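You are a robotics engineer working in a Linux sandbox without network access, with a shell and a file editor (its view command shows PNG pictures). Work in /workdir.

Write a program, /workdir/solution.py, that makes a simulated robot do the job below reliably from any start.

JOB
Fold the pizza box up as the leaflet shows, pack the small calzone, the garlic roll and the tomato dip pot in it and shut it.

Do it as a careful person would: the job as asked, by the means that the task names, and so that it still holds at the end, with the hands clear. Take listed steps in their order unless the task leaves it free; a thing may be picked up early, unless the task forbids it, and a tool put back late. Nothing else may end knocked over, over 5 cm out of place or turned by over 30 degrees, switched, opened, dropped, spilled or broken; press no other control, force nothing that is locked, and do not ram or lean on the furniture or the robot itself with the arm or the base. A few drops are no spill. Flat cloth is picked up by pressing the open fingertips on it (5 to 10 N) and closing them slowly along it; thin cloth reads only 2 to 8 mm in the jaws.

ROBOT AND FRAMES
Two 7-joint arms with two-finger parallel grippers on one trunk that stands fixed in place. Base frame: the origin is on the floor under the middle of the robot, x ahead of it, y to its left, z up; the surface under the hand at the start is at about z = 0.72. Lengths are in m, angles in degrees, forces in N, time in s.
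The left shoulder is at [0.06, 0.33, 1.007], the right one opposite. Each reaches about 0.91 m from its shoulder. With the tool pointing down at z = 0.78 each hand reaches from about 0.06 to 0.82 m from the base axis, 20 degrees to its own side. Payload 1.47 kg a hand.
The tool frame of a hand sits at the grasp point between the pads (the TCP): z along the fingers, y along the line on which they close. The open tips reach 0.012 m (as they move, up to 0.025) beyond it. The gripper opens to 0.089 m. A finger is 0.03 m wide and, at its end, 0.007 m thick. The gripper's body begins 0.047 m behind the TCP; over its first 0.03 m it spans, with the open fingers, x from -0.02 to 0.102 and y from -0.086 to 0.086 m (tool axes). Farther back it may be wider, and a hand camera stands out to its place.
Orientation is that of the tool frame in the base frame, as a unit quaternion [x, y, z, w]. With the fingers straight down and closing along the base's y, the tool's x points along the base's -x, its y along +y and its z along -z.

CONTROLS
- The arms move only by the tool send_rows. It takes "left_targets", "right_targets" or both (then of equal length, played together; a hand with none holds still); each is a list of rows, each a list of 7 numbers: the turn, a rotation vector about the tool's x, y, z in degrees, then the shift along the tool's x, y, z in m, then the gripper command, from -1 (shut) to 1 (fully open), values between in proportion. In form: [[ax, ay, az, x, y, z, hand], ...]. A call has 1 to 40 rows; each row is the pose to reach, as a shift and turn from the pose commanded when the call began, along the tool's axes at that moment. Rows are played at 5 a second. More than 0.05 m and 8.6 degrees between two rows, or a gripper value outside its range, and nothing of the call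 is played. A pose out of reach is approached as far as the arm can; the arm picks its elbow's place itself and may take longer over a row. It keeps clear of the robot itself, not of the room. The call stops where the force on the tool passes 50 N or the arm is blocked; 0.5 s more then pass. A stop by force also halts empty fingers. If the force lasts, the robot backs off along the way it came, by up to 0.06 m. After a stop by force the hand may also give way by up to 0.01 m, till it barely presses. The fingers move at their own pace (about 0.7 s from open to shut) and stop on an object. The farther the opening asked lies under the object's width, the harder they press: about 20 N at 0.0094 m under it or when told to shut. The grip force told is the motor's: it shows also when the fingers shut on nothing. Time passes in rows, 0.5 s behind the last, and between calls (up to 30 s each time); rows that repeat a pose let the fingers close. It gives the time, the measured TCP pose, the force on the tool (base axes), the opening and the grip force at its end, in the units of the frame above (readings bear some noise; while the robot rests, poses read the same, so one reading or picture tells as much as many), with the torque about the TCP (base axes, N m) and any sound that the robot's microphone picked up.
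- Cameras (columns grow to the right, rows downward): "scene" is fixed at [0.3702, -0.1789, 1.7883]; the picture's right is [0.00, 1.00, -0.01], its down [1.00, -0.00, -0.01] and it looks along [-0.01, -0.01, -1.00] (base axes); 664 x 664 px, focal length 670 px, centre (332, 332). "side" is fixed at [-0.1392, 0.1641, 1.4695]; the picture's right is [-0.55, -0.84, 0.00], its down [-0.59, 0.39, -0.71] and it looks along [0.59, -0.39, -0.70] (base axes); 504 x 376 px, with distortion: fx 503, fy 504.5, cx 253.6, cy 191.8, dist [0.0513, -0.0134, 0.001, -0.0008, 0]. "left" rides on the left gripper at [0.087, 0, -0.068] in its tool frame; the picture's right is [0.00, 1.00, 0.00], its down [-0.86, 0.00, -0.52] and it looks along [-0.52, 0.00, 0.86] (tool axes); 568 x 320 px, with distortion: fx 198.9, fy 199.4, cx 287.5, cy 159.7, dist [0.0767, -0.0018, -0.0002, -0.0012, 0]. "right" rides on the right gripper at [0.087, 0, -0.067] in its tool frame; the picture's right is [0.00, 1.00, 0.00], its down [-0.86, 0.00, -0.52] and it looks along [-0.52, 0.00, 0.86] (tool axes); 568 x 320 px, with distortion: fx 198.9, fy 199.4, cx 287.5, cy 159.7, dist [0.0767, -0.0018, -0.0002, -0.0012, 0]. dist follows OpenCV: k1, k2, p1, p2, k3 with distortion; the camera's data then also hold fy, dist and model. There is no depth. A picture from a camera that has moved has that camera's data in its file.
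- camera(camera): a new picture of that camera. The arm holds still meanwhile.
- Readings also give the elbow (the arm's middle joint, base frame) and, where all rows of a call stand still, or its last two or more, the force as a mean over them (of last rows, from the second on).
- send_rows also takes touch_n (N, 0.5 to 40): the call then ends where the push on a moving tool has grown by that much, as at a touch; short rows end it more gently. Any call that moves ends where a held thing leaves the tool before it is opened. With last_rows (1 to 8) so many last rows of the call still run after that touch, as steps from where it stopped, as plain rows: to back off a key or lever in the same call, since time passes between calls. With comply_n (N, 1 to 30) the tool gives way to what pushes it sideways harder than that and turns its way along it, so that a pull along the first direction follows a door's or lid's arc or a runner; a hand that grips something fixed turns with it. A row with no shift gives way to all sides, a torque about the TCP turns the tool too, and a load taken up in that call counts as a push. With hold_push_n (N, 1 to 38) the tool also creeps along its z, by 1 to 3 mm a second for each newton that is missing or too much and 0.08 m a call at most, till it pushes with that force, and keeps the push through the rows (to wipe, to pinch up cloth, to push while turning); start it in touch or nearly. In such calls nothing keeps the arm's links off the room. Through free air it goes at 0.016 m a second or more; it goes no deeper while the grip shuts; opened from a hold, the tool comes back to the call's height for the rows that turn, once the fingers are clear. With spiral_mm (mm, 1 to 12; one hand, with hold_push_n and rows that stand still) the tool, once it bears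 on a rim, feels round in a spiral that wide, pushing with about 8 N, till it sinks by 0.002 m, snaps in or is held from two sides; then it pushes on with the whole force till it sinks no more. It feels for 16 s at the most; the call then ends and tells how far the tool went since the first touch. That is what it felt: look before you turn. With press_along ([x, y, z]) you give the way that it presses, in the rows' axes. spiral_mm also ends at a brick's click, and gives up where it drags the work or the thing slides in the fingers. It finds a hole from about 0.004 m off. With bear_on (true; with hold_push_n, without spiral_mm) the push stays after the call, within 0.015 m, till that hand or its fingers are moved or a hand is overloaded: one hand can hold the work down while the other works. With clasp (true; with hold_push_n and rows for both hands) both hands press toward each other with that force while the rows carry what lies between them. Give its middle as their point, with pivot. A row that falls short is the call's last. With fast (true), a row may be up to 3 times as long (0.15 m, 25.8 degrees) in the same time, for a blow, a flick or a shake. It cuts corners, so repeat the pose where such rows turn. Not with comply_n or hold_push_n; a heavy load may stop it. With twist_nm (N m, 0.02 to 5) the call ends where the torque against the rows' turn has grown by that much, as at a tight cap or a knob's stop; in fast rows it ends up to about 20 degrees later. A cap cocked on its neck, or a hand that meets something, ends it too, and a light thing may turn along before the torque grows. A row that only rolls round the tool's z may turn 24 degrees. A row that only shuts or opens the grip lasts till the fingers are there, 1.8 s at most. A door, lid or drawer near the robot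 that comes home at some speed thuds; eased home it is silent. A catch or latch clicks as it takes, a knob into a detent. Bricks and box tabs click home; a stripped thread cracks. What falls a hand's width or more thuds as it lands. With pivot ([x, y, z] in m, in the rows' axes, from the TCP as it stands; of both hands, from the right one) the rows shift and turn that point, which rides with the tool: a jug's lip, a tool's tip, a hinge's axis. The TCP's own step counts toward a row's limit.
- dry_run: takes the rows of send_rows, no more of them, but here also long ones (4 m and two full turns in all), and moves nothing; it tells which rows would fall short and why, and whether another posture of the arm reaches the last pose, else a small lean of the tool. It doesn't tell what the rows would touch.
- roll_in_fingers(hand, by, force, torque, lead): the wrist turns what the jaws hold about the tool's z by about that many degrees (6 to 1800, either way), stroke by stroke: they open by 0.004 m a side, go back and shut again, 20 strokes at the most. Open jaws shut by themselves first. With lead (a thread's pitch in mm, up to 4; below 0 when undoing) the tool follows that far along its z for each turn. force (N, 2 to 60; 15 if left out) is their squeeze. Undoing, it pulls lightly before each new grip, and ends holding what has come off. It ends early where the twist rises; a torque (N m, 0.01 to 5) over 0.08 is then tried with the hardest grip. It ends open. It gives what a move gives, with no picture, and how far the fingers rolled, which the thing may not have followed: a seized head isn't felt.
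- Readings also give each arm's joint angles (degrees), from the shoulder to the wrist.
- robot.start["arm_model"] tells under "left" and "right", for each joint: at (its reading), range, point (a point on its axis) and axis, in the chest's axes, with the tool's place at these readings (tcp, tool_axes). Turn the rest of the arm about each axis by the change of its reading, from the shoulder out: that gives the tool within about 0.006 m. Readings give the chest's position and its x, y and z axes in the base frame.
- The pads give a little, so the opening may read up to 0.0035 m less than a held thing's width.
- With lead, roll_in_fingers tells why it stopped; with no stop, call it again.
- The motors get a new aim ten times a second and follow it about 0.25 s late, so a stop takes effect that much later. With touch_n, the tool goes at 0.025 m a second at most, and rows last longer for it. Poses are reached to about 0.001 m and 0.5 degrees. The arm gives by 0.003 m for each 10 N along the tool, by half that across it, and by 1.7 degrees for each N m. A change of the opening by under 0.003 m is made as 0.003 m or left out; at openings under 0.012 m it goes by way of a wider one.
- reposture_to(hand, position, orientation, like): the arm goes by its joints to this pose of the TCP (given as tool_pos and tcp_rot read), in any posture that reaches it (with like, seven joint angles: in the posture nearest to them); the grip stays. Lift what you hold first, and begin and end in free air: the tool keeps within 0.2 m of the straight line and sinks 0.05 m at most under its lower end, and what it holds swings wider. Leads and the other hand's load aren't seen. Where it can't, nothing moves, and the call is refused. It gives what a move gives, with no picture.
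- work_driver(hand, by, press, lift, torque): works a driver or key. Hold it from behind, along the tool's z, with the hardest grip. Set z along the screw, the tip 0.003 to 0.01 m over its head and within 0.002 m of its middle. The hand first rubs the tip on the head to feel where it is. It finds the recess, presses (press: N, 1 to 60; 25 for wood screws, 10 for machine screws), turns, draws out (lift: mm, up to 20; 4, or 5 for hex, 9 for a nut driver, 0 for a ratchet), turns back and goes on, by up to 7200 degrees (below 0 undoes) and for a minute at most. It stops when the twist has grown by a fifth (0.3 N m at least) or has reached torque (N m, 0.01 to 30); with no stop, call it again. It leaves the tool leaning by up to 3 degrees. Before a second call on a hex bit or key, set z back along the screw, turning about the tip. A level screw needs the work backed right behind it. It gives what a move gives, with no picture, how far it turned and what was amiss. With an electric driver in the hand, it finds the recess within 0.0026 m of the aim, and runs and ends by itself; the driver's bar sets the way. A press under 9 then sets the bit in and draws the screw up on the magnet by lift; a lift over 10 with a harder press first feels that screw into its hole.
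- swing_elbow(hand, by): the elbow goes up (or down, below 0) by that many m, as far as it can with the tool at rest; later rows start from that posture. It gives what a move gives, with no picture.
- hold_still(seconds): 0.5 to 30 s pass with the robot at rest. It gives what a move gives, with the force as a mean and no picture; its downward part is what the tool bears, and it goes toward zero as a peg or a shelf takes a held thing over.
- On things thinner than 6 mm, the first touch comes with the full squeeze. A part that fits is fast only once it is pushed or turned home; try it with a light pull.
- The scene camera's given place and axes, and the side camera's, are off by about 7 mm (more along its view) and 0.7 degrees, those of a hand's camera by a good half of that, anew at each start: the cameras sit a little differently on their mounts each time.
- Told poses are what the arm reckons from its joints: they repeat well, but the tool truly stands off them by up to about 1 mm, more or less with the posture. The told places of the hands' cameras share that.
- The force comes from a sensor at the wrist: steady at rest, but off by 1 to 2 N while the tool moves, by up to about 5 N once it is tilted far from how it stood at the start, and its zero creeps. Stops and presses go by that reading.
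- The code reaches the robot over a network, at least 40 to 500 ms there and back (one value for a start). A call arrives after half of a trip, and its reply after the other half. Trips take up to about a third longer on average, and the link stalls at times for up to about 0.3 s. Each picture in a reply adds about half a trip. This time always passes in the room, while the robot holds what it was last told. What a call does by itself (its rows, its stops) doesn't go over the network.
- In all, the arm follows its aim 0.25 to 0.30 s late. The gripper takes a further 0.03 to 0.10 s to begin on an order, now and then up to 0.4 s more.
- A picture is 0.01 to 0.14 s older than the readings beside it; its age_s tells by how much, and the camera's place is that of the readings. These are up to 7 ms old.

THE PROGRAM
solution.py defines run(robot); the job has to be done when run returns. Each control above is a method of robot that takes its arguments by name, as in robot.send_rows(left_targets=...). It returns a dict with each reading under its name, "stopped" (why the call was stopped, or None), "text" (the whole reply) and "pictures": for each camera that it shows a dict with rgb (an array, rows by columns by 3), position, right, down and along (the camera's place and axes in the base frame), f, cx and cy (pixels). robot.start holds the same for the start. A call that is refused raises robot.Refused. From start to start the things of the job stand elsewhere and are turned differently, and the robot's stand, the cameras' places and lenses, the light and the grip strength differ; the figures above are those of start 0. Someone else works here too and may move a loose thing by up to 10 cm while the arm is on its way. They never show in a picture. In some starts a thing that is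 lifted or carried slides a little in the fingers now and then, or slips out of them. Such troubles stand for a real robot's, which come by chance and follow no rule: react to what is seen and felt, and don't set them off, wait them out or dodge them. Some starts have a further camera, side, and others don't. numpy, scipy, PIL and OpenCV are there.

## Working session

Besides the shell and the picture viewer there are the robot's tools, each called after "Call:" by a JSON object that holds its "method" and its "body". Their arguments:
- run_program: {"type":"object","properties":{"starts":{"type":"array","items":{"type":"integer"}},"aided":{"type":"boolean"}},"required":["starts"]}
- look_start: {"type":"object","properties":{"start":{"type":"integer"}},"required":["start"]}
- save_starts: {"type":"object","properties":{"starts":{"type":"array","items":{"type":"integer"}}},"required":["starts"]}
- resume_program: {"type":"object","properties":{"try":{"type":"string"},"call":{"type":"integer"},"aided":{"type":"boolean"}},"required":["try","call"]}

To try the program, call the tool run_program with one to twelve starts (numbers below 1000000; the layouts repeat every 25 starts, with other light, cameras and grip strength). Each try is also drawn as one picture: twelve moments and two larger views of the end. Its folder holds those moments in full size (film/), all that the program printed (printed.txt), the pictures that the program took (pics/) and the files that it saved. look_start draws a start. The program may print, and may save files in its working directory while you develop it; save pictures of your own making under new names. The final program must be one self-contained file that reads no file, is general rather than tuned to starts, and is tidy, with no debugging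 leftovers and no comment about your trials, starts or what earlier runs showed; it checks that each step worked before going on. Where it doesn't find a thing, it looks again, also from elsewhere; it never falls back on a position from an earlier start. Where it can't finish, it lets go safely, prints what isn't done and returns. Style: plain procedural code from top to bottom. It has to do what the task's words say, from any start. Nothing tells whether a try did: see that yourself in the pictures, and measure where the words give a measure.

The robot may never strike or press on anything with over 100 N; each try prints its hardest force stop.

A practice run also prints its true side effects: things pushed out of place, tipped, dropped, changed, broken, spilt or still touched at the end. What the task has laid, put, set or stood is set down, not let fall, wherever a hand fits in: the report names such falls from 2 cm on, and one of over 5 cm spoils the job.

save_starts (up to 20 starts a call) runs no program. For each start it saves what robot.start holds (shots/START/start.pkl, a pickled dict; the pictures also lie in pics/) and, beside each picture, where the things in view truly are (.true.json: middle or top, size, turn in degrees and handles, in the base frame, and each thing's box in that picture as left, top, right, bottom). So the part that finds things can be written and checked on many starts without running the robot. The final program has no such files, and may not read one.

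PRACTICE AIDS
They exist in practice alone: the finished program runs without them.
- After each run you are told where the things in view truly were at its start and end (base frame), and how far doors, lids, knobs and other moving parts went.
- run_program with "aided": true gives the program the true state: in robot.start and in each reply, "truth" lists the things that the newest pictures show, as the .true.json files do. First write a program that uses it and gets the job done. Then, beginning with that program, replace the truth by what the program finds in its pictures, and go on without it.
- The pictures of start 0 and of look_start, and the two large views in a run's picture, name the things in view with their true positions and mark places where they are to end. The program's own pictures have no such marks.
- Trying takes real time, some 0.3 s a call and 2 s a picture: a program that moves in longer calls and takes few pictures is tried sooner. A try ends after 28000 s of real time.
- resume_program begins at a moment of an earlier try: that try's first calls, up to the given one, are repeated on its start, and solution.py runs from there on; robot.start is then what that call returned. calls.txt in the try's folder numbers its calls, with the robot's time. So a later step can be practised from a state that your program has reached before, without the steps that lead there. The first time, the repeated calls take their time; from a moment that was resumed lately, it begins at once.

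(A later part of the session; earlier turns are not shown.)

```bash
cd /workdir; sed -n 420,900p solution.py
```

```text
def edge_points(frames, chosen, ahead=0.0):
    panel, point, run = (part[chosen] for part in EDGES)
    rots, shifts = (np.array([frames[name][i] for name in PANELS])[panel] for i in (0, 1))
    return np.einsum("nij,nj->ni", rots, point + ahead * run) + shifts


def match_edges(view, frames, span):
    """Looks for the box's edges within `span` pixels of where they should be.
    Returns the samples found, their sight lines and normals, and how many could have been found."""
    chosen = np.arange(len(EDGES[0]))
    slope = slopes(view, edge_points(frames, chosen))
    normal = unit((slopes(view, edge_points(frames, chosen, 0.001)) - slope)[:, ::-1] * [1, -1] + 1e-12)
    def across(offsets):
        return slope[chosen, None] + normal[chosen, None] * np.asarray(offsets)[..., None] / view["focal"][0]
    chosen = chosen[sample(view, across([-4, 0, 4])).min((1, 2)) > 0]
    if len(chosen):
        c = expected(view, across([-3.5, -1.5, -0.3, 0.3, 1.5, 3.5]), frames).T
        clear = (c[0] == c[1]) & (c[2] != c[3]) & (c[4] == c[5]) & (c[1] != c[4])
        chosen, before, after = chosen[clear], c[1][clear], c[4][clear]
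    if not len(chosen):
        return chosen, slope[chosen], normal[chosen], 0
    rows, offsets = np.arange(len(chosen)), np.arange(-span - 4, span + 5)
    like = cv2.blur(likeness(view, sample(view, across(offsets))), (4, 1))
    score = np.minimum(like[rows, 2:-6, before], like[rows, 7:-1, after])
    best = (score - 0.15 * np.abs(offsets[4:-4]) / span).argmax(1)
    rgb = sample(view, across(offsets[best + 4][:, None] + np.arange(-4, 5)))
    middle, change = (TINTS[before] + TINTS[after]) / 2 + view["light"][0], TINTS[before] - TINTS[after]
    level = np.sum((tint(rgb) - middle[:, None]) * change[:, None], axis=-1) * rgb.mean(-1)
    high, low = level[:, :2].mean(1, keepdims=True), level[:, -2:].mean(1, keepdims=True)
    fine = np.clip((level[:, 2:-2] - low) / np.maximum(high - low, 1e-6), -0.2, 1.2).sum(1) - 2.5
    found = score[rows, best] > 0.6
    target = across((offsets[best + 4] + fine)[:, None])[:, 0]
    plain = like[:, [span + 1, span + 7]].sum(-1).min(1) > 0.4  # neither side shows something foreign
    return chosen[found], target[found], normal[chosen][found], np.sum(found | plain)


def fit_box(views, loose, spans=(10, 4, 3), calibrate=False):
    """Fits the box's place, the folds in `loose` (name: doubt in degrees) and, if asked, the cameras' mounts
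    to the edges in the views. Returns the share of edges that fit and the doubt left in place (m) and turn."""
    cameras = sorted({view["camera"] for view in views}) if calibrate else []
    prior = np.r_[S["box"], [S["folds"][name] for name in loose], np.zeros(6 * len(cameras))]
    doubt = np.r_[0.05, 0.05, 10, list(loose.values()), ([0.005] * 3 + [0.6] * 3) * len(cameras)]
    def state(change):
        values = prior + change * doubt
        mounts = dict(zip(cameras, values[3 + len(loose):].reshape(-1, 6)))
        return values[:3], {**S["folds"], **dict(zip(loose, values[3:]))}, {**S["mount"], **mounts}
    def misses(change):
        box, folds, mounts = state(change)
        frames = panel_frames(box, folds)
        return np.concatenate([
            np.sum((slopes(view, edge_points(frames, chosen), mounts[view["camera"]]) - target) * normal, axis=1)
            * view["focal"][0] for view, (chosen, target, normal, _) in zip(views, matches)])
    change = np.zeros(len(prior))
    for span in spans:
        matches = [match_edges(view, panel_frames(S["box"], S["folds"]), span) for view in views]
        miss = misses(change)
        rates = np.stack([(misses(change + step) - miss) / 0.001 for step in np.eye(len(change)) * 0.001], 1)
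        step = np.zeros(len(change))
        for scale in np.geomspace(span, 0.8, 8):
            weights = 0.25 / (1 + ((miss + rates @ step) / scale) ** 2) ** 2
            stiffness = (rates.T * weights) @ rates + np.eye(len(change))
            step = -np.linalg.solve(stiffness, (rates.T * weights) @ miss + change)
        change += step
        S["box"], S["folds"], S["mount"] = state(change)
    left = np.sqrt(np.diag(np.linalg.inv(stiffness))) * doubt
    return np.sum(np.abs(misses(change)) < 1.5) / max(sum(m[3] for m in matches), 1), left[:2].max(), left[2]


def table_grid(xs, ys, z=0.0):
    x, y = np.meshgrid(xs, ys, indexing="ij")
    return np.stack([x, y, np.full_like(x, TABLE_Z + z)], -1)


def search_box(views, reach, yaws):
    """Tries every place within `reach` (x, y) of the last known one and each of the turns; takes the best."""
    cell = 0.005
    xs, ys = (S["box"][i] + cell * np.arange(-int(half / cell), int(half / cell) + 1)
              for i, half in enumerate(np.add(reach, [0.33, 0.44])))
    dx, dy = (int(r / cell) for r in reach)
    grids = [slopes(view, table_grid(xs, ys)) for view in views]
    likes = [likeness(view, sample(view, grid)).astype(np.float32) for view, grid in zip(views, grids)]
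    best = -np.inf, S["box"]
    for yaw in yaws:
        frames, score = panel_frames([*S["box"][:2], yaw], S["folds"]), 0
        for view, grid, like in zip(views, grids, likes):
            colours = expected(view, grid[dx:-dx, dy:-dy], frames)
            near = cv2.dilate((colours != TABLE).astype(np.uint8), np.ones((9, 9), np.uint8))
            pattern = np.array([[1, -1, 0], [-1, 1, -0.5], [-1, -0.5, 0.5]])[colours] * near[..., None]
            score = score + cv2.matchTemplate(like, pattern.astype(np.float32), cv2.TM_CCORR)
        i, j = np.unravel_index(score.argmax(), score.shape)
        if score[i, j] > best[0]:
            best = score[i, j], S["box"] * [1, 1, 0] + [(i - dx) * cell, (j - dy) * cell, yaw]
    S["box"] = best[1]


def scan_fold(views, name, angles):
    """Sets one fold to the angle at which the box looks most like the pictures."""
    family = [name]
    for child, (parent, *_) in PANELS.items():
        if parent in family:
            family.append(child)
    chosen = np.flatnonzero(np.isin(EDGES[0], [list(PANELS).index(member) for member in family]))[::5]
    tries = [panel_frames(S["box"], {**S["folds"], name: angle}) for angle in angles]
    swept = np.vstack([edge_points(frames, chosen) for frames in tries])
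    scores = -0.02 * np.abs(np.asarray(angles) - S["folds"][name])
    for view in views:
        slope = np.clip(slopes(view, swept), [-1.3, -0.8], [1.3, 0.8])
        low, high = slope.min(0) - 0.01, slope.max(0) + 0.01
        pitch = max(np.sqrt(np.prod(high - low) / 2500), 1.5 / view["focal"][0])
        grid = np.stack(np.meshgrid(*map(np.arange, low, high, [pitch] * 2)), -1)
        like = likeness(view, sample(view, grid))
        known = like.sum(-1) > 0.3
        for i, frames in enumerate(tries if known.any() else []):
            scores[i] += like[known][np.arange(known.sum()), expected(view, grid[known], frames)].sum()
    S["folds"][name] = float(angles[scores.argmax()])


# ---------------------------------------------------------------- looking


def look(*cameras):
    return [make_view(camera, S["robot"].camera(camera=camera)["pictures"][camera]) for camera in cameras]


def survey():
    """Looks at the table from several sides, finds the flat blank and learns how the cameras sit on their mounts."""
    for dx, dy in ((0, 0), (0.07, 0.06), (-0.02, 0.1)):
        def above(x, y):
            return np.array([x + dx, y + dy, TABLE_Z + 0.33])
        reposture("left", above(0.36, 0.30), hand_turn(90))
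        left = look("left")
        reposture("right", above(0.50, -0.30), hand_turn(0))
        right = look("right")
        for x, y, heading in ((0.50, -0.08, 0), (0.45, -0.12, 90), (0.33, -0.28, 180)):
            travel("right", (above(x, y), hand_turn(heading), FULL_OPEN))
            right += look("right")
        scene = look("scene")
        travel("left", (above(0.50, 0.03), hand_turn(0), FULL_OPEN))
        views = left + look("left") + right + scene
        S["box"], S["mount"] = np.array([0.45, -0.13, 0.0]), {camera: np.zeros(6) for camera in S["mount"]}
        search_box([right[0], right[-1]] + scene, (0.2, 0.25), range(-50, 51, 5))
        if fit_box(views, {}, (12, 8, 4, 3, 3), calibrate=True)[0] > 0.55:
            map_table(views)
            return
    raise Trouble("the flat box was not found")


def map_table(views):
    """Notes the table's near edge, the wall at its right end, and the places where something stands on it."""
    xs, ys = np.arange(0.1, 1.0, 0.005), np.arange(-0.9, 0.45, 0.005)
    grid = table_grid(xs, ys)
    votes = sum(likeness(view, sample(view, slopes(view, grid)))[..., TABLE] > 0.7 for view in views)
    sure = cv2.morphologyEx((votes >= 2).astype(np.uint8), cv2.MORPH_OPEN, np.ones((5, 5), np.uint8))
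    S["edge"] = np.percentile(xs[sure.argmax(0)][sure.any(0)], 15)
    S["wall"] = np.percentile(ys[sure.argmax(1)][sure.any(1)], 15)
    zenith = to_base(UP * 100)
    card = cast(zenith, grid.reshape(-1, 3) - zenith, panel_frames(S["box"], S["folds"]))[2] >= 0
    free = (votes > 0) | cv2.dilate(card.reshape(votes.shape).astype(np.uint8), np.ones((3, 3), np.uint8))
    taken = cv2.morphologyEx(1 - free.astype(np.uint8), cv2.MORPH_OPEN, np.ones((7, 7), np.uint8))
    S["taken"] = grid[taken > 0][:, :2]


def free_ahead(y_from, y_to):
    """How far from the robot the table is clear, over a stretch of y."""
    x, y = S["taken"].T
    return x[(x > S["edge"] + 0.25) & (y > max(y_from, S["wall"] + 0.06)) & (y < y_to)].min(initial=1.0)


def free_left(x_from, x_to):
    """How far to the left the table is clear, over a stretch of x."""
    x, y = S["taken"].T
    return y[(x > max(x_from, S["edge"] + 0.02)) & (x < x_to) & (y > S["wall"] + 0.6)].min(initial=0.45)


def locate(*changed):
    """Finds the box's place and folds anew; `changed` names the folds that may have come far from the known ones."""
    known = S["box"], S["folds"]
    loose = {name: 6 for name, angle in S["folds"].items()
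             if (abs(angle) > 3 or name in changed) and not (S["locked"] and name in LOCKED)}
    for glance in ([0.03, 0, 0.03], [-0.06, 0, 0.02], [0.03, 0, 0.02], None):
        views = [view for view in look("scene", "left", "right") if view["origin"][2] > TABLE_Z + 0.1]
        fits = []
        for widely in (False, True):
            S["box"], S["folds"] = known[0], dict(known[1])
            if widely:
                search_box(views, (0.11, 0.11), known[0][2] + np.arange(-24, 25, 4))
            for name in changed:
                scan_fold(views, name, np.arange(-44, 125, 4))
            share, place_doubt, turn_doubt = fit_box(views, loose, (10, 6, 4, 3))
            fits.append((share * (place_doubt < 0.001 and turn_doubt < 0.5), S["box"], S["folds"]))
            if fits[0][0] > 0.72:
                break
        share, S["box"], S["folds"] = max(fits, key=lambda fit: fit[0])
        if share > 0.42:
            return views
        S["box"], S["folds"] = known
        for hand in SIDE:
            if glance and S[hand][0][2] > TABLE_Z + 0.18:
                move(hand, [shifted(hand, glance)])
    raise Trouble("the box was not recognised in the pictures")


# ---------------------------------------------------------------- holding and shifting the box


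def stand_by(hand):
    """Waits above its own end of the box, where its camera sees the whole of it."""
    if hand == "right" and S["folds"]["back"] > 15:
        travel(hand, tip_pose([0.04, -0.38, 0.26], hand_turn(0), 0.0), 0.28)
    else:
        travel(hand, tip_pose([0.04, SIDE[hand] * 0.22, 0.2], hand_turn(0), 0.0))
    elbow_up(hand)


def withdraw():
    """Opens fingers that pinch the card, takes both hands straight up off the box and back to where they wait."""
    for hand in SIDE:
        pos, rot, opening = S[hand]
        if opening < 0.02 and S["reply"][hand + "_width"] > 0.0015:
            move(hand, [(pos, rot, 0.04)] * 3 + [(pos + rot.apply([0, 0, -0.04]), rot, 0.04)], 0.02)
    for hand in sorted(SIDE, key=lambda hand: hand in S["release"]):
        let_go(hand)
        rise(hand, 0.14)
    for hand in SIDE:
        stand_by(hand)


def holder_pose(hand, spot, z):
    """Leaning back toward its own side, the hand rests on the lower corner of its shut fingertips."""
    return tip_pose([*spot, z], hand_turn(-90 * SIDE[hand], 30, 90 * SIDE[hand]), 0.0, x=-HALF_FINGER)


def hold_down(hand, spot, push, brace=(0, 0)):
    """Pins the card to the table at a spot, braced against the other hand's push, and finds the box once more."""
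    travel(hand, holder_pose(hand, spot, 0.07))
    for _ in range(3):
        before = to_base([*spot, 0])
        locate()
        if np.linalg.norm(to_base([*spot, 0]) - before) < 0.01:
            break
        travel(hand, holder_pose(hand, spot, 0.07), 0.1)
    move(hand, [holder_pose(hand, spot, CARD + 0.004)] * 2, 0.02)
    rest, S["release"][hand] = force(hand), S[hand]
    move(hand, [holder_pose(hand, spot, CARD - 0.001)], 0.002)
    press_to(hand, [*brace, -push], rest)
    locate()
    if np.linalg.norm(tip_place(hand)[:2] - spot) > 0.035 or force(hand)[2] - rest[2] < 0.7 * push:
        raise Trouble("the box is not held down")


def let_go(hand):
    if hand in S["release"]:
        move(hand, [S["release"].pop(hand)], 0.004)
        rise(hand, 0.12)


def slide_blank(change):
    """Presses both hands' shut fingertips on the card and shifts and turns it by about `change`."""
    spots = {"left": (0, 0.13 if S["folds"]["front"] < 10 else 0.05),
             "right": (np.clip(0.41 - to_base([0, -0.22, 0])[0], 0, 0.07), -0.22)}
    def over(hand, z):
        return tip_pose([*spots[hand], z], hand_turn(0), 0.0)
    for hand in SIDE:
        travel(hand, over(hand, 0.07))
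    locate()
    move_hands({hand: [over(hand, 0.07)] + [over(hand, CARD + 0.004)] * 2 for hand in SIDE}, 0.02)
    rest = {hand: force(hand) for hand in SIDE}
    move_hands({hand: [over(hand, CARD - 0.001)] for hand in SIDE}, 0.002)
    goal, stroke = S["box"] + change, change * [1.15, 1.15, 1.4]  # the fingertips slip on the card
    ways = {hand: np.linalg.norm(carried(hand, S["box"] + stroke)[0] - S[hand][0]) for hand in SIDE}
    push = {hand: max(13 * ways[hand] / max(ways.values()), 4) for hand in SIDE}  # a resting hand only pins the card
    for hand in SIDE:
        press_to(hand, -UP * push[hand], rest[hand])
    count = int(max(np.linalg.norm(stroke[:2]) / 0.012, abs(stroke[2]) / 3)) + 1
    for _ in range(count):
        ease = {hand: UP * np.clip((force(hand) - rest[hand])[2] - push[hand], -6, 10) * 0.00015 for hand in SIDE}
        move_hands({hand: [carried(hand, S["box"] + stroke / count, ease[hand])] for hand in SIDE}, 0.004)
        S["box"] = S["box"] + stroke / count
    move_hands({hand: [shifted(hand, UP * z) for z in (0.004, 0.008, 0.07)] for hand in SIDE}, 0.02)
    S["box"] = goal


def pinch_front_wall(x, z):
    """Takes the rolled front wall between the left fingers, their tips at height z."""
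    travel("left", tip_pose([x, 0.103, 0.08], hand_turn(0), 0.03), 0.12)
    locate()
    move("left", [tip_pose([x, 0.103, height], hand_turn(0), 0.03) for height in (0.08, z)], 0.02)
    move("left", [shifted("left", np.zeros(3), 0.0)] * 5)


def drag_tray(change, x=0.0):
    """Draws the box along by its locked front wall."""
    pinch_front_wall(x, 0.033)
    move("left", [carried("left", S["box"] + change)], 0.012)
    S["box"] = S["box"] + change
    move("left", [shifted("left", np.zeros(3), 0.03)] * 3)


def bring_box(x, y):
    """Brings the box to a place, square to the robot."""
    for slack in [1] * 6 + [1.3, 1.6, 2, 2]:
        change = np.array([x, y, 0]) - S["box"]
        if np.all(np.abs(change) < np.multiply([0.008, 0.012, 2.5], slack)):
            return
        if S["locked"]:
            drag_tray(change)
        else:
            slide_blank(change / max(1, np.linalg.norm(change[:2]) / 0.08, abs(change[2]) / 18))
        for hand in SIDE:
            stand_by(hand)
        locate()
    raise Trouble("the box could not be shifted to a free place")


def make_room(least_x, ahead, span):
    """Shifts the box, if need be, so that the hands work clear of the robot's body and of what stands beyond it."""
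    x, y, yaw = S["box"]
    low = max(least_x, S["edge"] + 0.11)
    high = max(min(free_ahead(y + span[0], y + span[1]) - ahead, max(S["home"], 0.425) + 0.02), low + 0.02)
    if not low <= x <= high or abs(y - S["lane"]) > 0.02 or abs(yaw) > 5:
        bring_box(np.clip(S["home"], low + 0.008, high - 0.008), S["lane"])


def choose_place():
    """The place for the flat blank: between the wall and the serving board, on the table and within reach."""
    ahead = free_ahead(S["wall"], S["wall"] + 0.68)
    S["home"] = min(max(S["edge"] + 0.14, 0.44), max(ahead - 0.255, 0.403))
    S["board"] = free_left(S["home"] - 0.16, S["home"] + 0.16)
    S["lane"] = np.clip(S["board"] - 0.265, S["wall"] + 0.42, S["wall"] + 0.52)


# ---------------------------------------------------------------- folding panels that lie flat

# name: (length from the crease, angle pushed to, least rest angle, holding spot, holding force, brace,
#        least x of the box, room needed beyond the box's middle, the stretch of Y that needs it)
FLAPS = {
    "near wall": (0.048, 158, 88, (0.035, 0.01), 22, (-4, 0), 0.395, 0.16, (-0.2, 0.2)),
    "far wall": (0.048, 158, 88, (-0.035, 0.01), 22, (4, 0), 0.32, 0.245, (-0.1, 0.1)),
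    "front": (0.1004, 95, 35, (0, -0.07), 22, (0, 3), 0.32, 0.15, (-0.4, 0.2)),
    "far wing": (0.038, 158, 90, (-0.035, -0.24), 27, (5, 0), 0.32, 0.217, (-0.36, -0.17)),
    "near wing": (0.038, 158, 90, (0.035, -0.24), 27, (-5, 0), 0.43, 0.14, (-0.36, -0.17)),
    "flap": (0.039, 97, 48, (0, -0.215), 27, (0, -4), 0.36, 0.13, (-0.45, 0.1))}


def flap_pose(name, reach, z, lead=0.0, lift=0.0):
    """The narrow faces of the half-open fingers stand `reach` outside a crease, the second finger's tip at height z.
    The first finger is `lead` nearer to the crease and `lift` higher."""
    _, crease, out, _ = PANELS[name]
    half = 0.0285
    rot = turn(UP, -np.degrees(lead / (2 * half))) * turn(flat(out), -np.degrees(lift / (2 * half))) * hand_turn(out)
    point = np.array([*crease, z]) + flat(out) * reach + flat(out + 90) * half
    return tip_pose(point, rot, 0.05, x=-HALF_FINGER, y=-half)


def feel_card(hand, name):
    """Touches the flat panel with one fingertip; returns how far off the table's told height is."""
    def at(z):
        return flap_pose(name, FLAPS[name][0] - 0.025, z, 0.003, -0.001)
    move(hand, [at(0.06)])
    move(hand, [at(CARD + 0.005)] * 2, 0.02)
    rest = force(hand)
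    for z in np.arange(CARD + 0.0015, CARD - 0.005, -0.0005):
        move(hand, [at(z)] * 2, 0.002)
        if (force(hand) - rest)[2] > 1.5:
            table = measured(hand)[0][2] - at(CARD + 0.001)[0][2]
            move(hand, [at(0.008)])
            return table
    raise Trouble(f"the {name} was not felt")


def catch_edge(hand, name):
    """Lifts a flat panel's edge by friction with one finger and slips the other's tip under it.
    Returns how far inside the edge the hand then aims."""
    length, out, table = FLAPS[name][0], flat(PANELS[name][2]), feel_card(hand, name)
    move(hand, [flap_pose(name, length + 0.011, 0.008, 0.003, -0.001)] * 2, 0.02)
    rest = force(hand)
    move(hand, [flap_pose(name, length + 0.011, table + 0.001, 0.003, -0.001)] * 2, 0.003)
    reach, push, down = length + 0.007, 0.0, 0.0
    for _ in range(20):
        reach -= np.clip((9.5 - push) * 0.0004, 0.0008, 0.003) * (push < 8)
        table += np.clip((down - 1) * 0.0003, 0, 0.001)
        move(hand, [flap_pose(name, reach, table + 0.001, 0.003, -0.001)] * 2)
        push, down = (force(hand) - rest) @ out, (force(hand) - rest)[2]
        if (push >= 8 and down < 2) or reach < length - 0.016:
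            break
    if push < 7:
        raise Trouble(f"the edge of the {name} was not felt")
    move(hand, [flap_pose(name, reach - inward, table + 0.0005, lead, lift) for inward, lead, lift in (
        (0, 0.003, 0.002), (0, 0.003, 0.004), (0.0005, 0.003, 0.0055),
        (0.002, 0.001, 0.0055), (0.004, -0.001, 0.0055), (0.004, -0.004, 0.0055))])
    return length - reach + 0.005


def arc_pose(name, angle, preload):
    """The fingers behind a panel that stands at `angle`: under its edge at first, on its back past upright."""
    length, (c, s, _) = FLAPS[name][0], flat(angle)
    slant = np.interp(angle, [25, 50], [1, 0])
    if angle <= 90:
        reach = length * c - np.interp(angle, [25, 60], [preload, 0.002])
        z = max(length * s - np.interp(angle, [20, 50, 90], [0.005, 0.005, 0.011]), 0.0015)
    else:
        r = length - np.interp(angle, [90, 140], [0.011, 0.008])
        reach, z = r * c - 0.002 * s, r * s + 0.002 * c
    return flap_pose(name, reach, z, -0.004 * slant, 0.003 * slant)


def sweep_flap(hand, name, angle):
    """Pushes a panel round its crease to `angle`, well past where it is to stay, and lets the crease set."""
    length, first = FLAPS[name][0], min(S["folds"][name], 50)
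    if first < 6:
        first, preload = np.degrees(0.01 / length), catch_edge(hand, name)
    else:
        preload = 0.005
        pos, rot, opening = arc_pose(name, first, preload)
        outside = pos + box_turn().apply(flat(PANELS[name][2]) * 0.02)
        move(hand, [(outside + UP * 0.06, rot, opening), (outside, rot, opening)], 0.02)
    for part in np.array_split(np.arange(first, 58, np.degrees(0.0034 / length)), 2):
        move(hand, [arc_pose(name, a, preload) for a in part] or [S[hand]], 0.006)
        if force(hand) @ flat(PANELS[name][2]) > 24:
            move(hand, [shifted(hand, flat(PANELS[name][2]) * 0.02)], 0.005)
            raise Trouble(f"the {name} jams against the fingers")
    move(hand, [arc_pose(name, a, preload) for a in [*range(60, min(angle, 130), 5), *np.arange(130, angle), angle]])
    dwell(4)
    for _ in range(3 if angle > 120 else 0):
        high = measured(hand)[0][2] - arc_pose(name, angle, preload)[0][2] - 0.0035
        if high < 0.001 or np.linalg.norm(force(hand)) > 25:
            break
        move(hand, [shifted(hand, -UP * min(high, 0.003))])
        dwell(4)
    dwell(2)
    move(hand, [arc_pose(name, a, preload) for a in range(angle - 10, 39, -10)])


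def fold_flap(name):
    """One hand holds the box down and the other folds a panel up."""
    length, angle, least, spot, push, brace, *room = FLAPS[name]
    hand = "left" if name == "front" else "right"
    for attempt in range(4):
        try:
            make_room(*room)
            travel(hand, flap_pose(name, length, 0.17))
            hold_down(OTHER[hand], spot, push, brace)
            sweep_flap(hand, name, angle + min(attempt, 2))
            travel(hand, flap_pose(name, length, 0.17))
            S["folds"][name] = 0.6 * angle
            locate(name, *[ear for ear in EARS if PANELS[ear][0] == name])
            let_go(OTHER[hand])
            stand_by(OTHER[hand])
            stand_by(hand)
        except Trouble as trouble:
            recover(trouble, name)
        if S["folds"][name] >= least - attempt:
            return
    raise Trouble(f"the {name} does not stay up")


def recover(trouble, *changed):
    print("Starting the step again:", trouble)
    withdraw()
    locate(*changed)


# ---------------------------------------------------------------- the ears and the front wall

# name: (side in X, end in Y, least x of the box, room needed beyond its middle, the stretch of Y that needs it)
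EARS = {"far back ear": (1, -1, 0.32, 0.225, (-0.25, -0.03)), "far front ear": (1, 1, 0.32, 0.225, (0.03, 0.2)),
        "near front ear": (-1, 1, 0.34, 0.15, (-0.4, 0.2)), "near back ear": (-1, -1, 0.415, 0.145, (-0.4, 0.2))}


def ear_pose(name, angle, z=0.009):
    """The shut fingers behind an ear that has come `angle` round its upright crease, leading with one corner."""
    side, end = EARS[name][:2]
    lean = 16 if end > 0 else 22 if side > 0 else np.interp(angle, [-20, 20, 70], [-10, 0, 20])
    rot = hand_turn(0, lean, 90 * end)
    corners = rot.apply([[x, y, 0] for x in (-HALF_FINGER, HALF_FINGER) for y in (-0.007, 0.007)])
    c, s, _ = flat(angle)
    along, out = np.array([-side * s, end * c, 0]), np.array([side * c, end * s, 0])
    weight = np.exp(-(corners @ out) / 0.003)
    lead = weight @ corners / weight.sum()
    place = along * (0.039 - lead @ along) + out * (0.0015 - (corners @ out).min())
```

```bash
cd /workdir; sed -n 900,1483p solution.py
```

```text
    place = along * (0.039 - lead @ along) + out * (0.0015 - (corners @ out).min())
    return tip_pose(place + [side * 0.103, end * 0.1032, z], rot, 0.0)


def fold_ear(name):
    side, end, *room = EARS[name]
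    hand = "left" if end > 0 else "right"
    for attempt in range(4):
        try:
            make_room(*room)
            hold_down(OTHER[hand], (0, -0.07 if end > 0 else 0.065), 20)
            angle = 150 + 3 * attempt
            travel(hand, ear_pose(name, -90, 0.08))
            move(hand, [ear_pose(name, a) for a in [*range(-90, 31, 15), *np.linspace(40, angle, 12)]], 0.02)
            dwell(6)
            move(hand, [ear_pose(name, a) for a in range(angle - 10, 59, -20)] + [ear_pose(name, 60, 0.09)], 0.02)
            stand_by(hand)
            S["folds"][name] = 0.6 * angle
            locate(name)
            let_go(OTHER[hand])
            stand_by(OTHER[hand])
        except Trouble as trouble:
            recover(trouble, name)
        if S["folds"][name] >= 80:
            return
    raise Trouble(f"the {name} does not stay in")


def roll_pose(angle):
    """The shut fingertips bear on the inner wall, which stands `angle` past upright on the raised front wall."""
    top = flat(min(angle * 0.6, 90))
    hinge = np.array([0.1066 - 0.0066 * top[1], 0.0496 + 0.0066 * top[0]])
    c, s, _ = flat(angle)
    twist = np.interp(angle, [105, 150], [0, 90])
    depth = flat(twist) @ [0.007, HALF_FINGER, 0]
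    reach, depth = (0.036, -depth) if angle <= 90 else (np.interp(angle, [90, 120, 155], [0.026, 0.036, 0.047]), depth)
    y, z = hinge + reach * np.array([-s, c]) + 0.0015 * np.array([c, s])
    y += np.interp(angle, [30, 60, 120, 160], [0, 0.007, 0.007, 0])
    return tip_pose([0, y - depth, max(z, CARD + 0.0015)], hand_turn(twist), 0.0)


def roll_inner_wall(most_force):
    """Rolls the inner wall over the ears and pushes its foot on until the tabs are over their slots."""
    move("left", [tip_pose([0, 0.22, z], hand_turn(0), 0.0) for z in (0.2, 0.06)], 0.03)
    rest = force("left")
    move("left", [tip_pose([0, y, z], hand_turn(0), 0.0) for y, z in ((0.19, 0.06), (0.15, 0.075), (0.125, 0.085))]
         + [roll_pose(10)], 0.008)
    move("left", [roll_pose(a) for a in [*range(15, 106, 6), *np.arange(112.5, 166, 7.5)]], 0.004)
    for _ in range(18):
        move("left", [shifted("left", [0, 0.003, 0])] * 2)
        push, y = (rest - force("left"))[1], tip_place("left")[1]
        if push > most_force or y > 0.092 or (y > 0.085 and push > most_force - 4):
            break
    dwell(2)
    move_hands({"left": [shifted("left", [0, -0.004 * i, 0]) for i in range(1, 13)],
                "right": [shifted("right", UP * 0.0005 * i) for i in range(1, 5)]})
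    rise("left", 0.1)


def seat_tabs():
    """Pinches the wall's foot, which brings the tabs over their slots, and presses them home from above."""
    def on_top(z):
        return tip_pose([0, 0.1025, z], hand_turn(-90), 0.0)
    pinch_front_wall(0, 0.007)
    move("left", [shifted("left", np.zeros(3), 0.03)] * 3)
    travel("left", on_top(0.08), 0.1)
    locate()
    move("left", [on_top(0.058)] * 2, 0.01)
    rest = force("left")
    for z in np.arange(0.052, 0.03, -0.002):
        move("left", [on_top(z)] * 3)
        if (force("left") - rest)[2] > 22:
            break
    move("left", [on_top(0.07)], 0.004)


def front_wall_is_rolled():
    travel("left", tip_pose([0, 0.06, 0.17], hand_turn(-90), 0.0))
    S["folds"].update(LOCKED)
    locate("front", "top", "inner")
    return S["folds"]["front"] > 83 and S["folds"]["front"] + S["folds"]["top"] + S["folds"]["inner"] > 258


def lock_front_wall():
    """The step has worked when the inner wall is seen to stand and both tabs have been heard to click."""
    rolled, clicks = False, S["clicks"]
    for attempt in range(5):
        try:
            if not rolled:
                make_room(*FLAPS["front"][6:])
                hold_down("right", (0, -0.07), 36, (0, -5))
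                roll_inner_wall(27 + attempt)
                let_go("right")
                stand_by("right")
            rolled = front_wall_is_rolled()
            if rolled:
                S["folds"].update(LOCKED)
                seat_tabs()
                rolled = front_wall_is_rolled()
            stand_by("left")
        except Trouble as trouble:
            recover(trouble, "front", "top", "inner")
        if rolled and S["clicks"] >= clicks + 2:
            S["folds"].update(LOCKED)
            S["locked"] = True
            return
    raise Trouble("the front wall's tabs did not lock")


# ---------------------------------------------------------------- the lid


def lid_place(angle, along, outside=0.0):
    """A point of the lid (box frame) when the lid has come `angle` round from lying open."""
    wall, lid = flat(angle - max(min(angle * 0.35, 16), angle - 90)), flat(angle)
    hinge = np.array([0, -0.1065 - 0.048 * wall[0], 0.0015 + 0.048 * wall[1]])
    return hinge + along * np.array([0, -lid[0], lid[1]]) + outside * np.array([0, -lid[1], -lid[0]])


def flap_grip(angle, opening):
    return tip_pose(lid_place(angle, 0.2005, -0.016), hand_turn(0, angle + 12, 90), 0.003)[:2] + (opening,)


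def lid_push(y, z, lean):
    """The leading corners of the half-open fingertips, which lean back from the lid."""
    return tip_pose([0, y, z], hand_turn(-90, lean, -90), 0.05, x=-HALF_FINGER)


def lift_lid():
    """Lifts the lid by its flap, which starts the back wall's crease, and lets it down again."""
    pos, rot, opening = flap_grip(0, 0.07)
    move("right", [(pos + UP * 0.05, rot, opening)])
    move("right", [flap_grip(0, 0.07)], 0.02)
    move("right", [flap_grip(0, opening) for opening in [*np.arange(0.064, 0, -0.006), 0.0, 0.0, 0.0]])
    if S["reply"]["right_width"] < 0.0015:
        raise Trouble("the lid's flap is not in the fingers")
    move("right", [flap_grip(a, 0.0) for a in range(5, 56, 5)], 0.02)
    dwell(4)
    move("right", [flap_grip(a, 0.0) for a in range(50, 14, -5)] + [flap_grip(15, 0.07)] * 3, 0.02)
    move("right", [(S["right"][0] + S["right"][1].apply([0, 0, -0.05]), *S["right"][1:])], 0.02)


def push_back_wall_up():
    """Pushes the lid up from its far edge, then lower down until the back wall stands."""
    def arc(angle, back=0.0, up=0.0):
        c, s, _ = flat(angle) * 0.253
        return lid_push(-0.1065 - c - back, max(s - np.interp(angle, [15, 40], [0.025, 0.04]), 0.008) + up, 0)
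    travel("right", arc(6, 0.03, 0.08))
    move("right", [arc(6, 0.03)], 0.02)
    move("right", [arc(a) for a in range(12, 62, 4)] + [lid_push(*place) for place in (
        (-0.2135, 0.18, 0), (-0.18, 0.185, 20), (-0.162, 0.15, 36), (-0.14, 0.066, 40), (-0.105, 0.067, 40))], 0.01)
    dwell(5)
    move("right", [lid_push(*place) for place in ((-0.15, 0.06, 40), (-0.2, 0.07, 30), (-0.32, 0.1, 0))], 0.01)


def raise_lid():
    for _ in range(3):
        try:
            make_room(*FLAPS["flap"][6:])
            travel("right", tip_pose([0, -0.38, 0.2], hand_turn(0), 0.07))
            hold_down("left", (0, 0.045), 22)
            if S["folds"]["back"] + S["folds"]["lid"] < 6:
                lift_lid()
            S["folds"].update(back=38, lid=0)
            push_back_wall_up()
            withdraw()
            locate("back")
        except Trouble as trouble:
            recover(trouble, "back")
        if S["folds"]["back"] > 22:
            return
    raise Trouble("the back wall does not stay up")


# ---------------------------------------------------------------- the food

FOODS = {"calzone": 0.048, "garlic roll": 0.046, "dip pot": 0.049}  # the opening that holds each without a dent
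CALZONE_LENGTH = 0.114
FOOD_WIDTH = 0.054
FOOD_HEIGHT = 0.032
BOARD_HEIGHT = 0.012
CARRY_HEIGHT = 0.06
LOOSE = 0.062
CELL = 0.002


def food_colour(view, grid, name):
    """Where a view shows the baked food's gold or the pot's white lid (0 to 1)."""
    slope = slopes(view, grid)
    rgb, (shade, brightness) = sample(view, slope), view["light"]
    if name == "dip pot":
        white = likeness(view, rgb)[..., WHITE] * (rgb[..., 1] > 1.15 * brightness)
        return cv2.morphologyEx(white.astype(np.float32), cv2.MORPH_CLOSE, np.ones((5, 5), np.uint8))
    over_red, over_blue = np.moveaxis(tint(rgb) - shade, -1, 0)
    gold = np.clip((over_blue - 0.33) / 0.07, 0, 1) * (over_red > -0.45) * (rgb[..., 1] > 0.6 * brightness)
    return gold.astype(np.float32)


def food_outline(name, yaw, grown=0.0):
    """A disc, or the calzone's half moon, on a patch of cells."""
    x, y = np.meshgrid(*[np.arange(-40, 41) * CELL] * 2, indexing="ij")
    if name != "calzone":
        return np.hypot(x, y) < FOOD_WIDTH / 2 + grown
    c, s, _ = flat(yaw)
    along, across = c * x + s * y, c * y - s * x + FOOD_WIDTH / 2
    return (np.hypot(along / (CALZONE_LENGTH / 2 + grown), across / (FOOD_WIDTH + grown)) < 1) & (across > -grown)


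def other_foods(name):
    """The middles of discs, each as wide as a food, that cover the other foods."""
    return [place[:2] + flat(place[2])[:2] * along for other, place in S["food"].items() if other != name
            for along in ((-0.03, -0.015, 0, 0.015, 0.03) if other == "calzone" else [0])]


def spot_food(view, name, around, reach, support):
    """The best match for a food within `reach` of a point: (score, x, y, turn)."""
    xs, ys = (middle + np.arange(-reach - 0.08, reach + 0.08, CELL) for middle in around)
    grid = table_grid(xs, ys, support + FOOD_HEIGHT * (1 if name == "dip pot" else 0.45))
    colour = food_colour(view, grid, name)
    for point in other_foods(name):
        colour[np.linalg.norm(grid[..., :2] - point, axis=-1) < FOOD_WIDTH / 2] = 0
    on_table = np.outer(xs > S["edge"], ys < S["wall"] + TABLE_LENGTH)[40:-40, 40:-40]
    best = -1.0, 0, 0, 0
    for yaw in range(0, 360, 4) if name == "calzone" else [0]:
        inside, ring = food_outline(name, yaw), food_outline(name, yaw, 0.011) & ~food_outline(name, yaw, 0.003)
        scores = cv2.matchTemplate(colour, (inside / inside.sum() - 1.3 * ring / ring.sum()).astype(np.float32),
                                   cv2.TM_CCORR)
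        scores = cv2.GaussianBlur(scores, (0, 0), 1) * on_table
        i, j = np.unravel_index(scores.argmax(), scores.shape)
        best = max(best, (float(scores[i, j]), xs[i + 40], ys[j + 40], yaw))
    return best


def box_place(place):
    return to_box([*place[:2], 0])[:2]


def in_box(place, margin=0.0):
    return np.abs(box_place(place)).max() < 0.103 + margin


def support_under(view, place):
    """The height of what a food stands on: the box's floor, the table or the serving board."""
    if in_box(place):
        return CARD
    ring = np.array([[[*place[:2], TABLE_Z] + flat(a) * r for a in range(0, 360, 10)] for r in (0.03, 0.035)])
    return 0.0 if likeness(view, sample(view, slopes(view, ring)))[..., TABLE].mean() > 0.1 else BOARD_HEIGHT


def look_down_at(place, height=0.17):
    """Takes a picture with the left hand's camera from nearly straight above a place."""
    travel("left", (np.array([place[0] - 0.035, place[1], TABLE_Z + height]), hand_turn(0), FULL_OPEN))
    if height > 0.2:
        elbow_up("left")
    return look("left")[0]


def look_closely(name, place):
    """Looks from low down until the best match lies under the camera; returns its score and (x, y, turn, support)."""
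    for _ in range(3):
        view, last = look_down_at(place), place
        score, *place, _ = spot_food(view, name, last, 0.11, BOARD_HEIGHT)
        if score < 0.45 or np.linalg.norm(np.subtract(place, last)) < 0.03:
            break
    support = support_under(view, place)
    score, *found = spot_food(view, name, last, 0.11, support)
    return score, np.array([*found, support])


def find_food(name):
    """Finds a food from above, wherever it is, and notes its place.
    Tells whether it shows its whole outline, as it does when it lies flat."""
    places = [S["box"][:2] + by for by in ([0.05, 0.25], [0.2, 0.2], [-0.08, 0.22], [0.05, 0.36], [0, 0.03])]
    if name in S["food"]:
        places.insert(0, S["food"][name][:2])
    best = 0.45, None
    for place in places:
        rough = spot_food(look_down_at(place, 0.28), name, place, 0.2, BOARD_HEIGHT)
        if rough[0] > 0.2:
            best = max(best, look_closely(name, rough[1:3]), key=lambda match: match[0])
        if best[0] > 0.62:
            break
    if best[1] is None:
        raise Trouble(f"the {name} was not found")
    S["food"][name] = best[1]
    return best[0] > (0.72 if name == "calzone" else 0.62)


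def choose_grip(name):
    """The heading and the opening that leave the fingers room beside the box's walls and the other foods."""
    place, yaw = S["food"][name][:2], S["food"][name][2]
    walls = [to_base(flat(a) * 0.103 / np.abs(flat(a)).max())[:2] for a in range(0, 360, 2)]
    def room(heading, opening):
        fingers = np.array([place + flat(heading + 90)[:2] * side * out + flat(heading)[:2] * along
                            for side in (-1, 1) for out in (0.03, opening / 2 + 0.007)
                            for along in (-HALF_FINGER, 0, HALF_FINGER)])
        return min(np.linalg.norm(fingers - point, axis=1).min() - gap
                   for points, gap in ((walls, 0.014), (other_foods(name), 0.028)) for point in points)
    for opening in (FULL_OPEN, 0.078, 0.068):
        heading = max([wrap(2 * yaw) / 2] if name == "calzone" else range(-90, 90, 10),
                      key=lambda heading: min(room(heading, opening), 0.025) - 0.00005 * abs(heading))
        if room(heading, opening) > 0:
            return heading, opening
    return None


def food_pose(place, z, heading, opening):
    """The upright left hand, its fingertips at height z."""
    return np.array([*place[:2], TABLE_Z + z + tip_length(opening)]), hand_turn(heading), opening


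def nudge(start, stroke, z):
    """Lowers the shut fingertips to height z beside a food, or onto its rim, and pushes it along."""
    heading = wrap(2 * heading_of(stroke) + 180) / 2
    travel("left", food_pose(start, 0.08, heading, 0.0), 0.12)
    if move("left", [food_pose(start, z, heading, 0.0)], 0.002, touch_n=2):
        z = tip_place("left")[2]
    move("left", [food_pose(start + stroke, z, heading, 0.0)], 0.002, touch_n=5)
    move("left", [(S["left"][0] - unit(stroke) * 0.004 + UP * 0.01, *S["left"][1:])], 0.005)


def free_food(name, tip_way):
    """Makes a food ready to be gripped: it is pushed off a wall or off its neighbour,
    or, if it stands on its edge, tipped over to one side (`tip_way` 1 or -1)."""
    *place, yaw, support = S["food"][name]
    place = np.array([*place, 0])
    x, y = box_place(place)
    outward = box_turn().apply([0, np.sign(y), 0] if abs(y) > abs(x) else [np.sign(x), 0, 0])
    if in_box(place):
        nudge(place + outward * min(0.038, 0.0875 - max(abs(x), abs(y))), outward * -0.04, 0.016)
    elif in_box(place, 0.07) and S["box"][1] > S["lane"] - 0.07:
        drag_tray(outward * -0.04, -0.072 * np.sign(x))
    elif tip_way:
        way = flat(yaw + 90 * tip_way)
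        nudge(place - way * 0.04, way * 0.08, support + 0.042)
    else:
        nearest = min(other_foods(name), key=lambda point: np.linalg.norm(point - place[:2]))
        way = unit(place - [*nearest, 0])
        nudge(place - way * 0.02, way * 0.035, support + 0.015)


def feel_support(place, heading, z):
    """Lowers the fingertips from height z in small steps; returns the height at which they meet something."""
    rest = force("left")
    while z > -0.002 and (force("left") - rest)[2] < 1:
        z -= 0.0006
        move("left", [food_pose(place, z, heading, LOOSE)] * 2)
    return z + 0.0003 * (force("left") - rest)[2]


def holds_food():
    return S["reply"]["left_finger_force"] > 1.0


def grip_food(name, heading, opening):
    """Shuts the fingers on a food in small steps, low down. Tells whether they hold it."""
    place = S["food"][name]
    travel("left", food_pose(place, 0.08, heading, opening), 0.12)
    score, *found = spot_food(look("left")[0], name, place[:2], 0.11, place[3])
    if score > 0.45 and np.linalg.norm(found[:2] - place[:2]) > 0.018:
        raise Trouble(f"the {name} has moved")
    z = place[3] + 0.003
    if move("left", [food_pose(place, z, heading, opening)], 0.004, touch_n=3):
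        z = tip_place("left")[2] + 0.003
    if z > place[3] + 0.018:
        return False
    move("left", [food_pose(place, z, heading, LOOSE)[:2] + (opening,)] + [food_pose(place, z, heading, LOOSE)] * 3)
    if name == "calzone":  # its rim is thin
        z = feel_support(place, heading, z)
    pos, rot, _ = food_pose(place, z, heading, FOODS[name])
    widths = np.linspace(LOOSE, FOODS[name], int((LOOSE - FOODS[name]) / 0.0031) + 1)
    move("left", [(pos, rot, width) for width in np.repeat(widths, 4)])
    S["carrying"] = holds_food()
    return S["carrying"]


def carry_to(name, spot):
    """Carries the food just over the front wall and lowers it to the box's floor, where the fingers are to lie
    across the calzone or along a diagonal. Tells whether it stayed in the fingers."""
    for _ in range(3):
        locate()
        place, heading = to_base([*spot, 0]), S["box"][2] - 45 * np.sign(spot[0])
        lifted = shifted("left", UP * (CARRY_HEIGHT - tip_place("left")[2]))
        move("left", [lifted, lifted] + [food_pose(place, CARRY_HEIGHT, heading, FOODS[name])] * 2, 0.025)
        held = holds_food()
        lower_food()
        if tip_place("left")[2] < 0.022 or not held:
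            return held
    raise Trouble(f"the {name}'s spot is not free")


def lower_food():
    move("left", [shifted("left", UP * (CARD - tip_place("left")[2]))], 0.004, touch_n=3)


def release_food():
    """Lowers whatever the left fingers hold until it stands, opens them and draws them up."""
    carrying, S["carrying"] = S["carrying"], False
    if carrying and tip_place("left")[2] > 0.022:
        lower_food()
    if S["left"][2] > FOOD_WIDTH / 2:
        opening = max(S["left"][2], LOOSE + 0.005)
        move("left", [shifted("left", np.zeros(3), opening)] * 3 + [shifted("left", UP * 0.04, opening)], 0.01)


def free_spot(name, side):
    """The first spot of the box's floor that the other foods leave free."""
    spots = [(0, -0.042)] if name == "calzone" else [(x * side, y) for y in (0.039, -0.039) for x in (0.039, -0.039)]
    return max(spots, key=lambda spot: min(0.066, *(np.linalg.norm(box_place(p) - spot) for p in other_foods(name))))


def pack(name, side):
    """The step has worked when the food has been set down and is then seen at its spot.
    One that has fallen into the box and lies flat where the fingers cannot get at it may stay there."""
    put, missed, nudges = False, np.inf, 0
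    for _ in range(12):
        try:
            whole = find_food(name)
            locate()
            place, spot, grip = S["food"][name][:2].copy(), free_spot(name, side), choose_grip(name)
            if whole and in_box(place) and (nudges > 2 or put and np.linalg.norm(box_place(place) - spot) < 0.014):
                return
            put = False
            if not (whole and grip) or np.linalg.norm(place - missed) < 0.008:
                free_food(name, (-1) ** nudges if name == "calzone" and grip else 0)
                missed, nudges = np.inf, nudges + 1
            elif grip_food(name, *grip):
                put = carry_to(name, spot)
                S["food"][name][:2] = S["left"][0][:2]
            else:
                missed = place
        except Trouble as trouble:
            print("Starting the step again:", trouble)
        release_food()
    raise Trouble(f"the {name} could not be packed")


def pack_food():
    for name in FOODS:
        find_food(name)
    side = 1 if S["food"]["garlic roll"][0] > S["food"]["dip pot"][0] else -1
    for name in FOODS:
        pack(name, side)


# ---------------------------------------------------------------- shutting the box


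def guide_pose(y, z, lean):
    """The left fingertips' corners before the front wall, the hand leaning away from the lid."""
    return tip_pose([0, y, z], hand_turn(90, lean, 90), 0.05, x=-HALF_FINGER)


def lid_pose(angle, outside=0.0015):
    """The right hand's leading fingertip near the lid's free edge."""
    return tip_pose(lid_place(angle, 0.175, outside), hand_turn(0, 22, -90), 0.08, y=-0.047)


def straddle_pose(slope, y):
    """One finger behind the back wall at y, the other on the lid, which stands `slope` above level."""
    ahead, above, _ = flat(22) * 0.08
    z = 0.051 + (ahead - 0.0015) * np.tan(np.radians(slope)) - above
    return tip_pose([0, y, z], hand_turn(0, 22, -90), 0.08, y=0.04)


def bring_lid_over():
    """The left hand stops the box from sliding while the right one pushes the lid nearly down."""
    first = min(S["folds"]["back"] + S["folds"]["lid"], 110)
    travel("left", guide_pose(0.17, 0.15, 40))
    pos, rot, opening = lid_pose(first)
    travel("right", (pos + box_turn().apply([0, -0.07, 0]), rot, opening), 0.28)
    locate()
    S["release"]["left"] = guide_pose(0.165, 0.08, 10)
    move("left", [guide_pose(0.15, 0.07, 40), guide_pose(0.13, 0.043, 40), guide_pose(0.11, 0.043, 40)], 0.01)
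    move("right", [lid_pose(a) for a in np.arange(first - 8, 113, 3)], 0.012)
    if move("right", [straddle_pose(*place) for place in ((58, -0.135), (50, -0.125), (42, -0.118), (34, -0.114),
                                                          (26, -0.113), (15, -0.113))], 0.004, touch_n=15):
        raise Trouble("the lid jams")
    move("right", [straddle_pose(15, -0.107)], 0.002)
    move("left", [guide_pose(0.135, 0.045, 40), guide_pose(0.15, 0.054, 10)], 0.01)


def tuck_flap():
    """The left fingertips come in just over the front wall and hold the flap behind it while the lid is lowered.
    Tells whether they met the flap, as they do until the lid stays down."""
    move("right", [straddle_pose(15, -0.107)], 0.002)
    move("left", [guide_pose(0.15, 0.054, 10)] * 3, 0.01)
    rest = force("left")
    move("left", [guide_pose(0.125, 0.054, 10)] + [guide_pose(0.09, 0.054, 10)] * 3, 0.003)
    met = (force("left") - rest)[1] > 1.5
    lowering = range(14, -1, -1)
    move_hands({"right": [straddle_pose(slope, -0.107) for slope in lowering],
                "left": [guide_pose(y, 0.054, 10) for y in np.interp(lowering, [1, 8], [0.094, 0.09])]})
    move("left", [guide_pose(0.11, 0.057, 10), guide_pose(0.15, 0.06, 10)], 0.005)
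    move("right", [straddle_pose(-1, -0.107)], 0.001)
    dwell(5)
    return met


def shut_lid():
    """The step has worked when the lid is seen to stay down with the hands away."""
    for _ in range(3):
        try:
            make_room(*FLAPS["flap"][6:])
            bring_lid_over()
            for _ in range(4):
                if not tuck_flap():
                    break
            move("right", [shifted("right", [0, -0.01, 0.02]), shifted("right", [0, -0.02, 0.1])], 0.005)
            withdraw()
            dwell(10)
            S["folds"].update(back=88, lid=91, flap=88)
            locate("lid", "back")
        except Trouble as trouble:
            let_go("left")
            S["folds"].update(back=49, lid=42)
            recover(trouble, "back", "lid", "flap")
        if S["folds"]["back"] + S["folds"]["lid"] > 175:
            return
    raise Trouble("the lid does not stay shut")


# ---------------------------------------------------------------- the job


def begin(robot):
    S.update(robot=robot, reply=robot.start, carrying=False, locked=False, clicks=0, food={}, release={}, box=np.zeros(3),
             folds={name: 0.0 for name in PANELS}, mount={camera: np.zeros(6) for camera in ("scene", *SIDE)})
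    for hand in SIDE:
        S[hand] = (*measured(hand), robot.start[hand + "_width"])


def find_box():
    survey()
    choose_place()
    for hand in SIDE:
        stand_by(hand)


def fold_side_walls():
    fold_flap("near wall")
    fold_flap("far wall")


def fold_ears():
    for name in EARS:
        fold_ear(name)


def raise_front_wall():
    fold_flap("front")


def fold_lid_edges():
    S["home"], S["lane"] = max(S["edge"] + 0.12, 0.438), min(S["board"] - 0.135, S["wall"] + 0.66)
    for name in ("far wing", "near wing", "flap"):
        fold_flap(name)


STEPS = [(find_box, "find the box"), (fold_side_walls, "fold the side walls up"), (fold_ears, "fold the ears in"),
         (raise_front_wall, "fold the front wall up"), (lock_front_wall, "roll the inner wall into its slots"),
         (fold_lid_edges, "fold the lid's wings and flap up"), (raise_lid, "raise the back wall and the lid"),
         (pack_food, "pack the food"), (shut_lid, "shut the lid")]


def give_up():
    """Sets down what is held and takes the hands clear."""
    try:
        release_food()
        withdraw()
    except (Trouble, S["robot"].Refused) as trouble:
        print("The hands are not clear:", trouble)


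def run(robot):
    begin(robot)
    for number, (step, _) in enumerate(STEPS):
        try:
            step()
        except (Trouble, robot.Refused) as trouble:
            print(f"Stopped: {trouble}. Not done:", "; ".join(what for _, what in STEPS[number:]))
            give_up()
            return
    print("The box is folded, packed and shut.")
```

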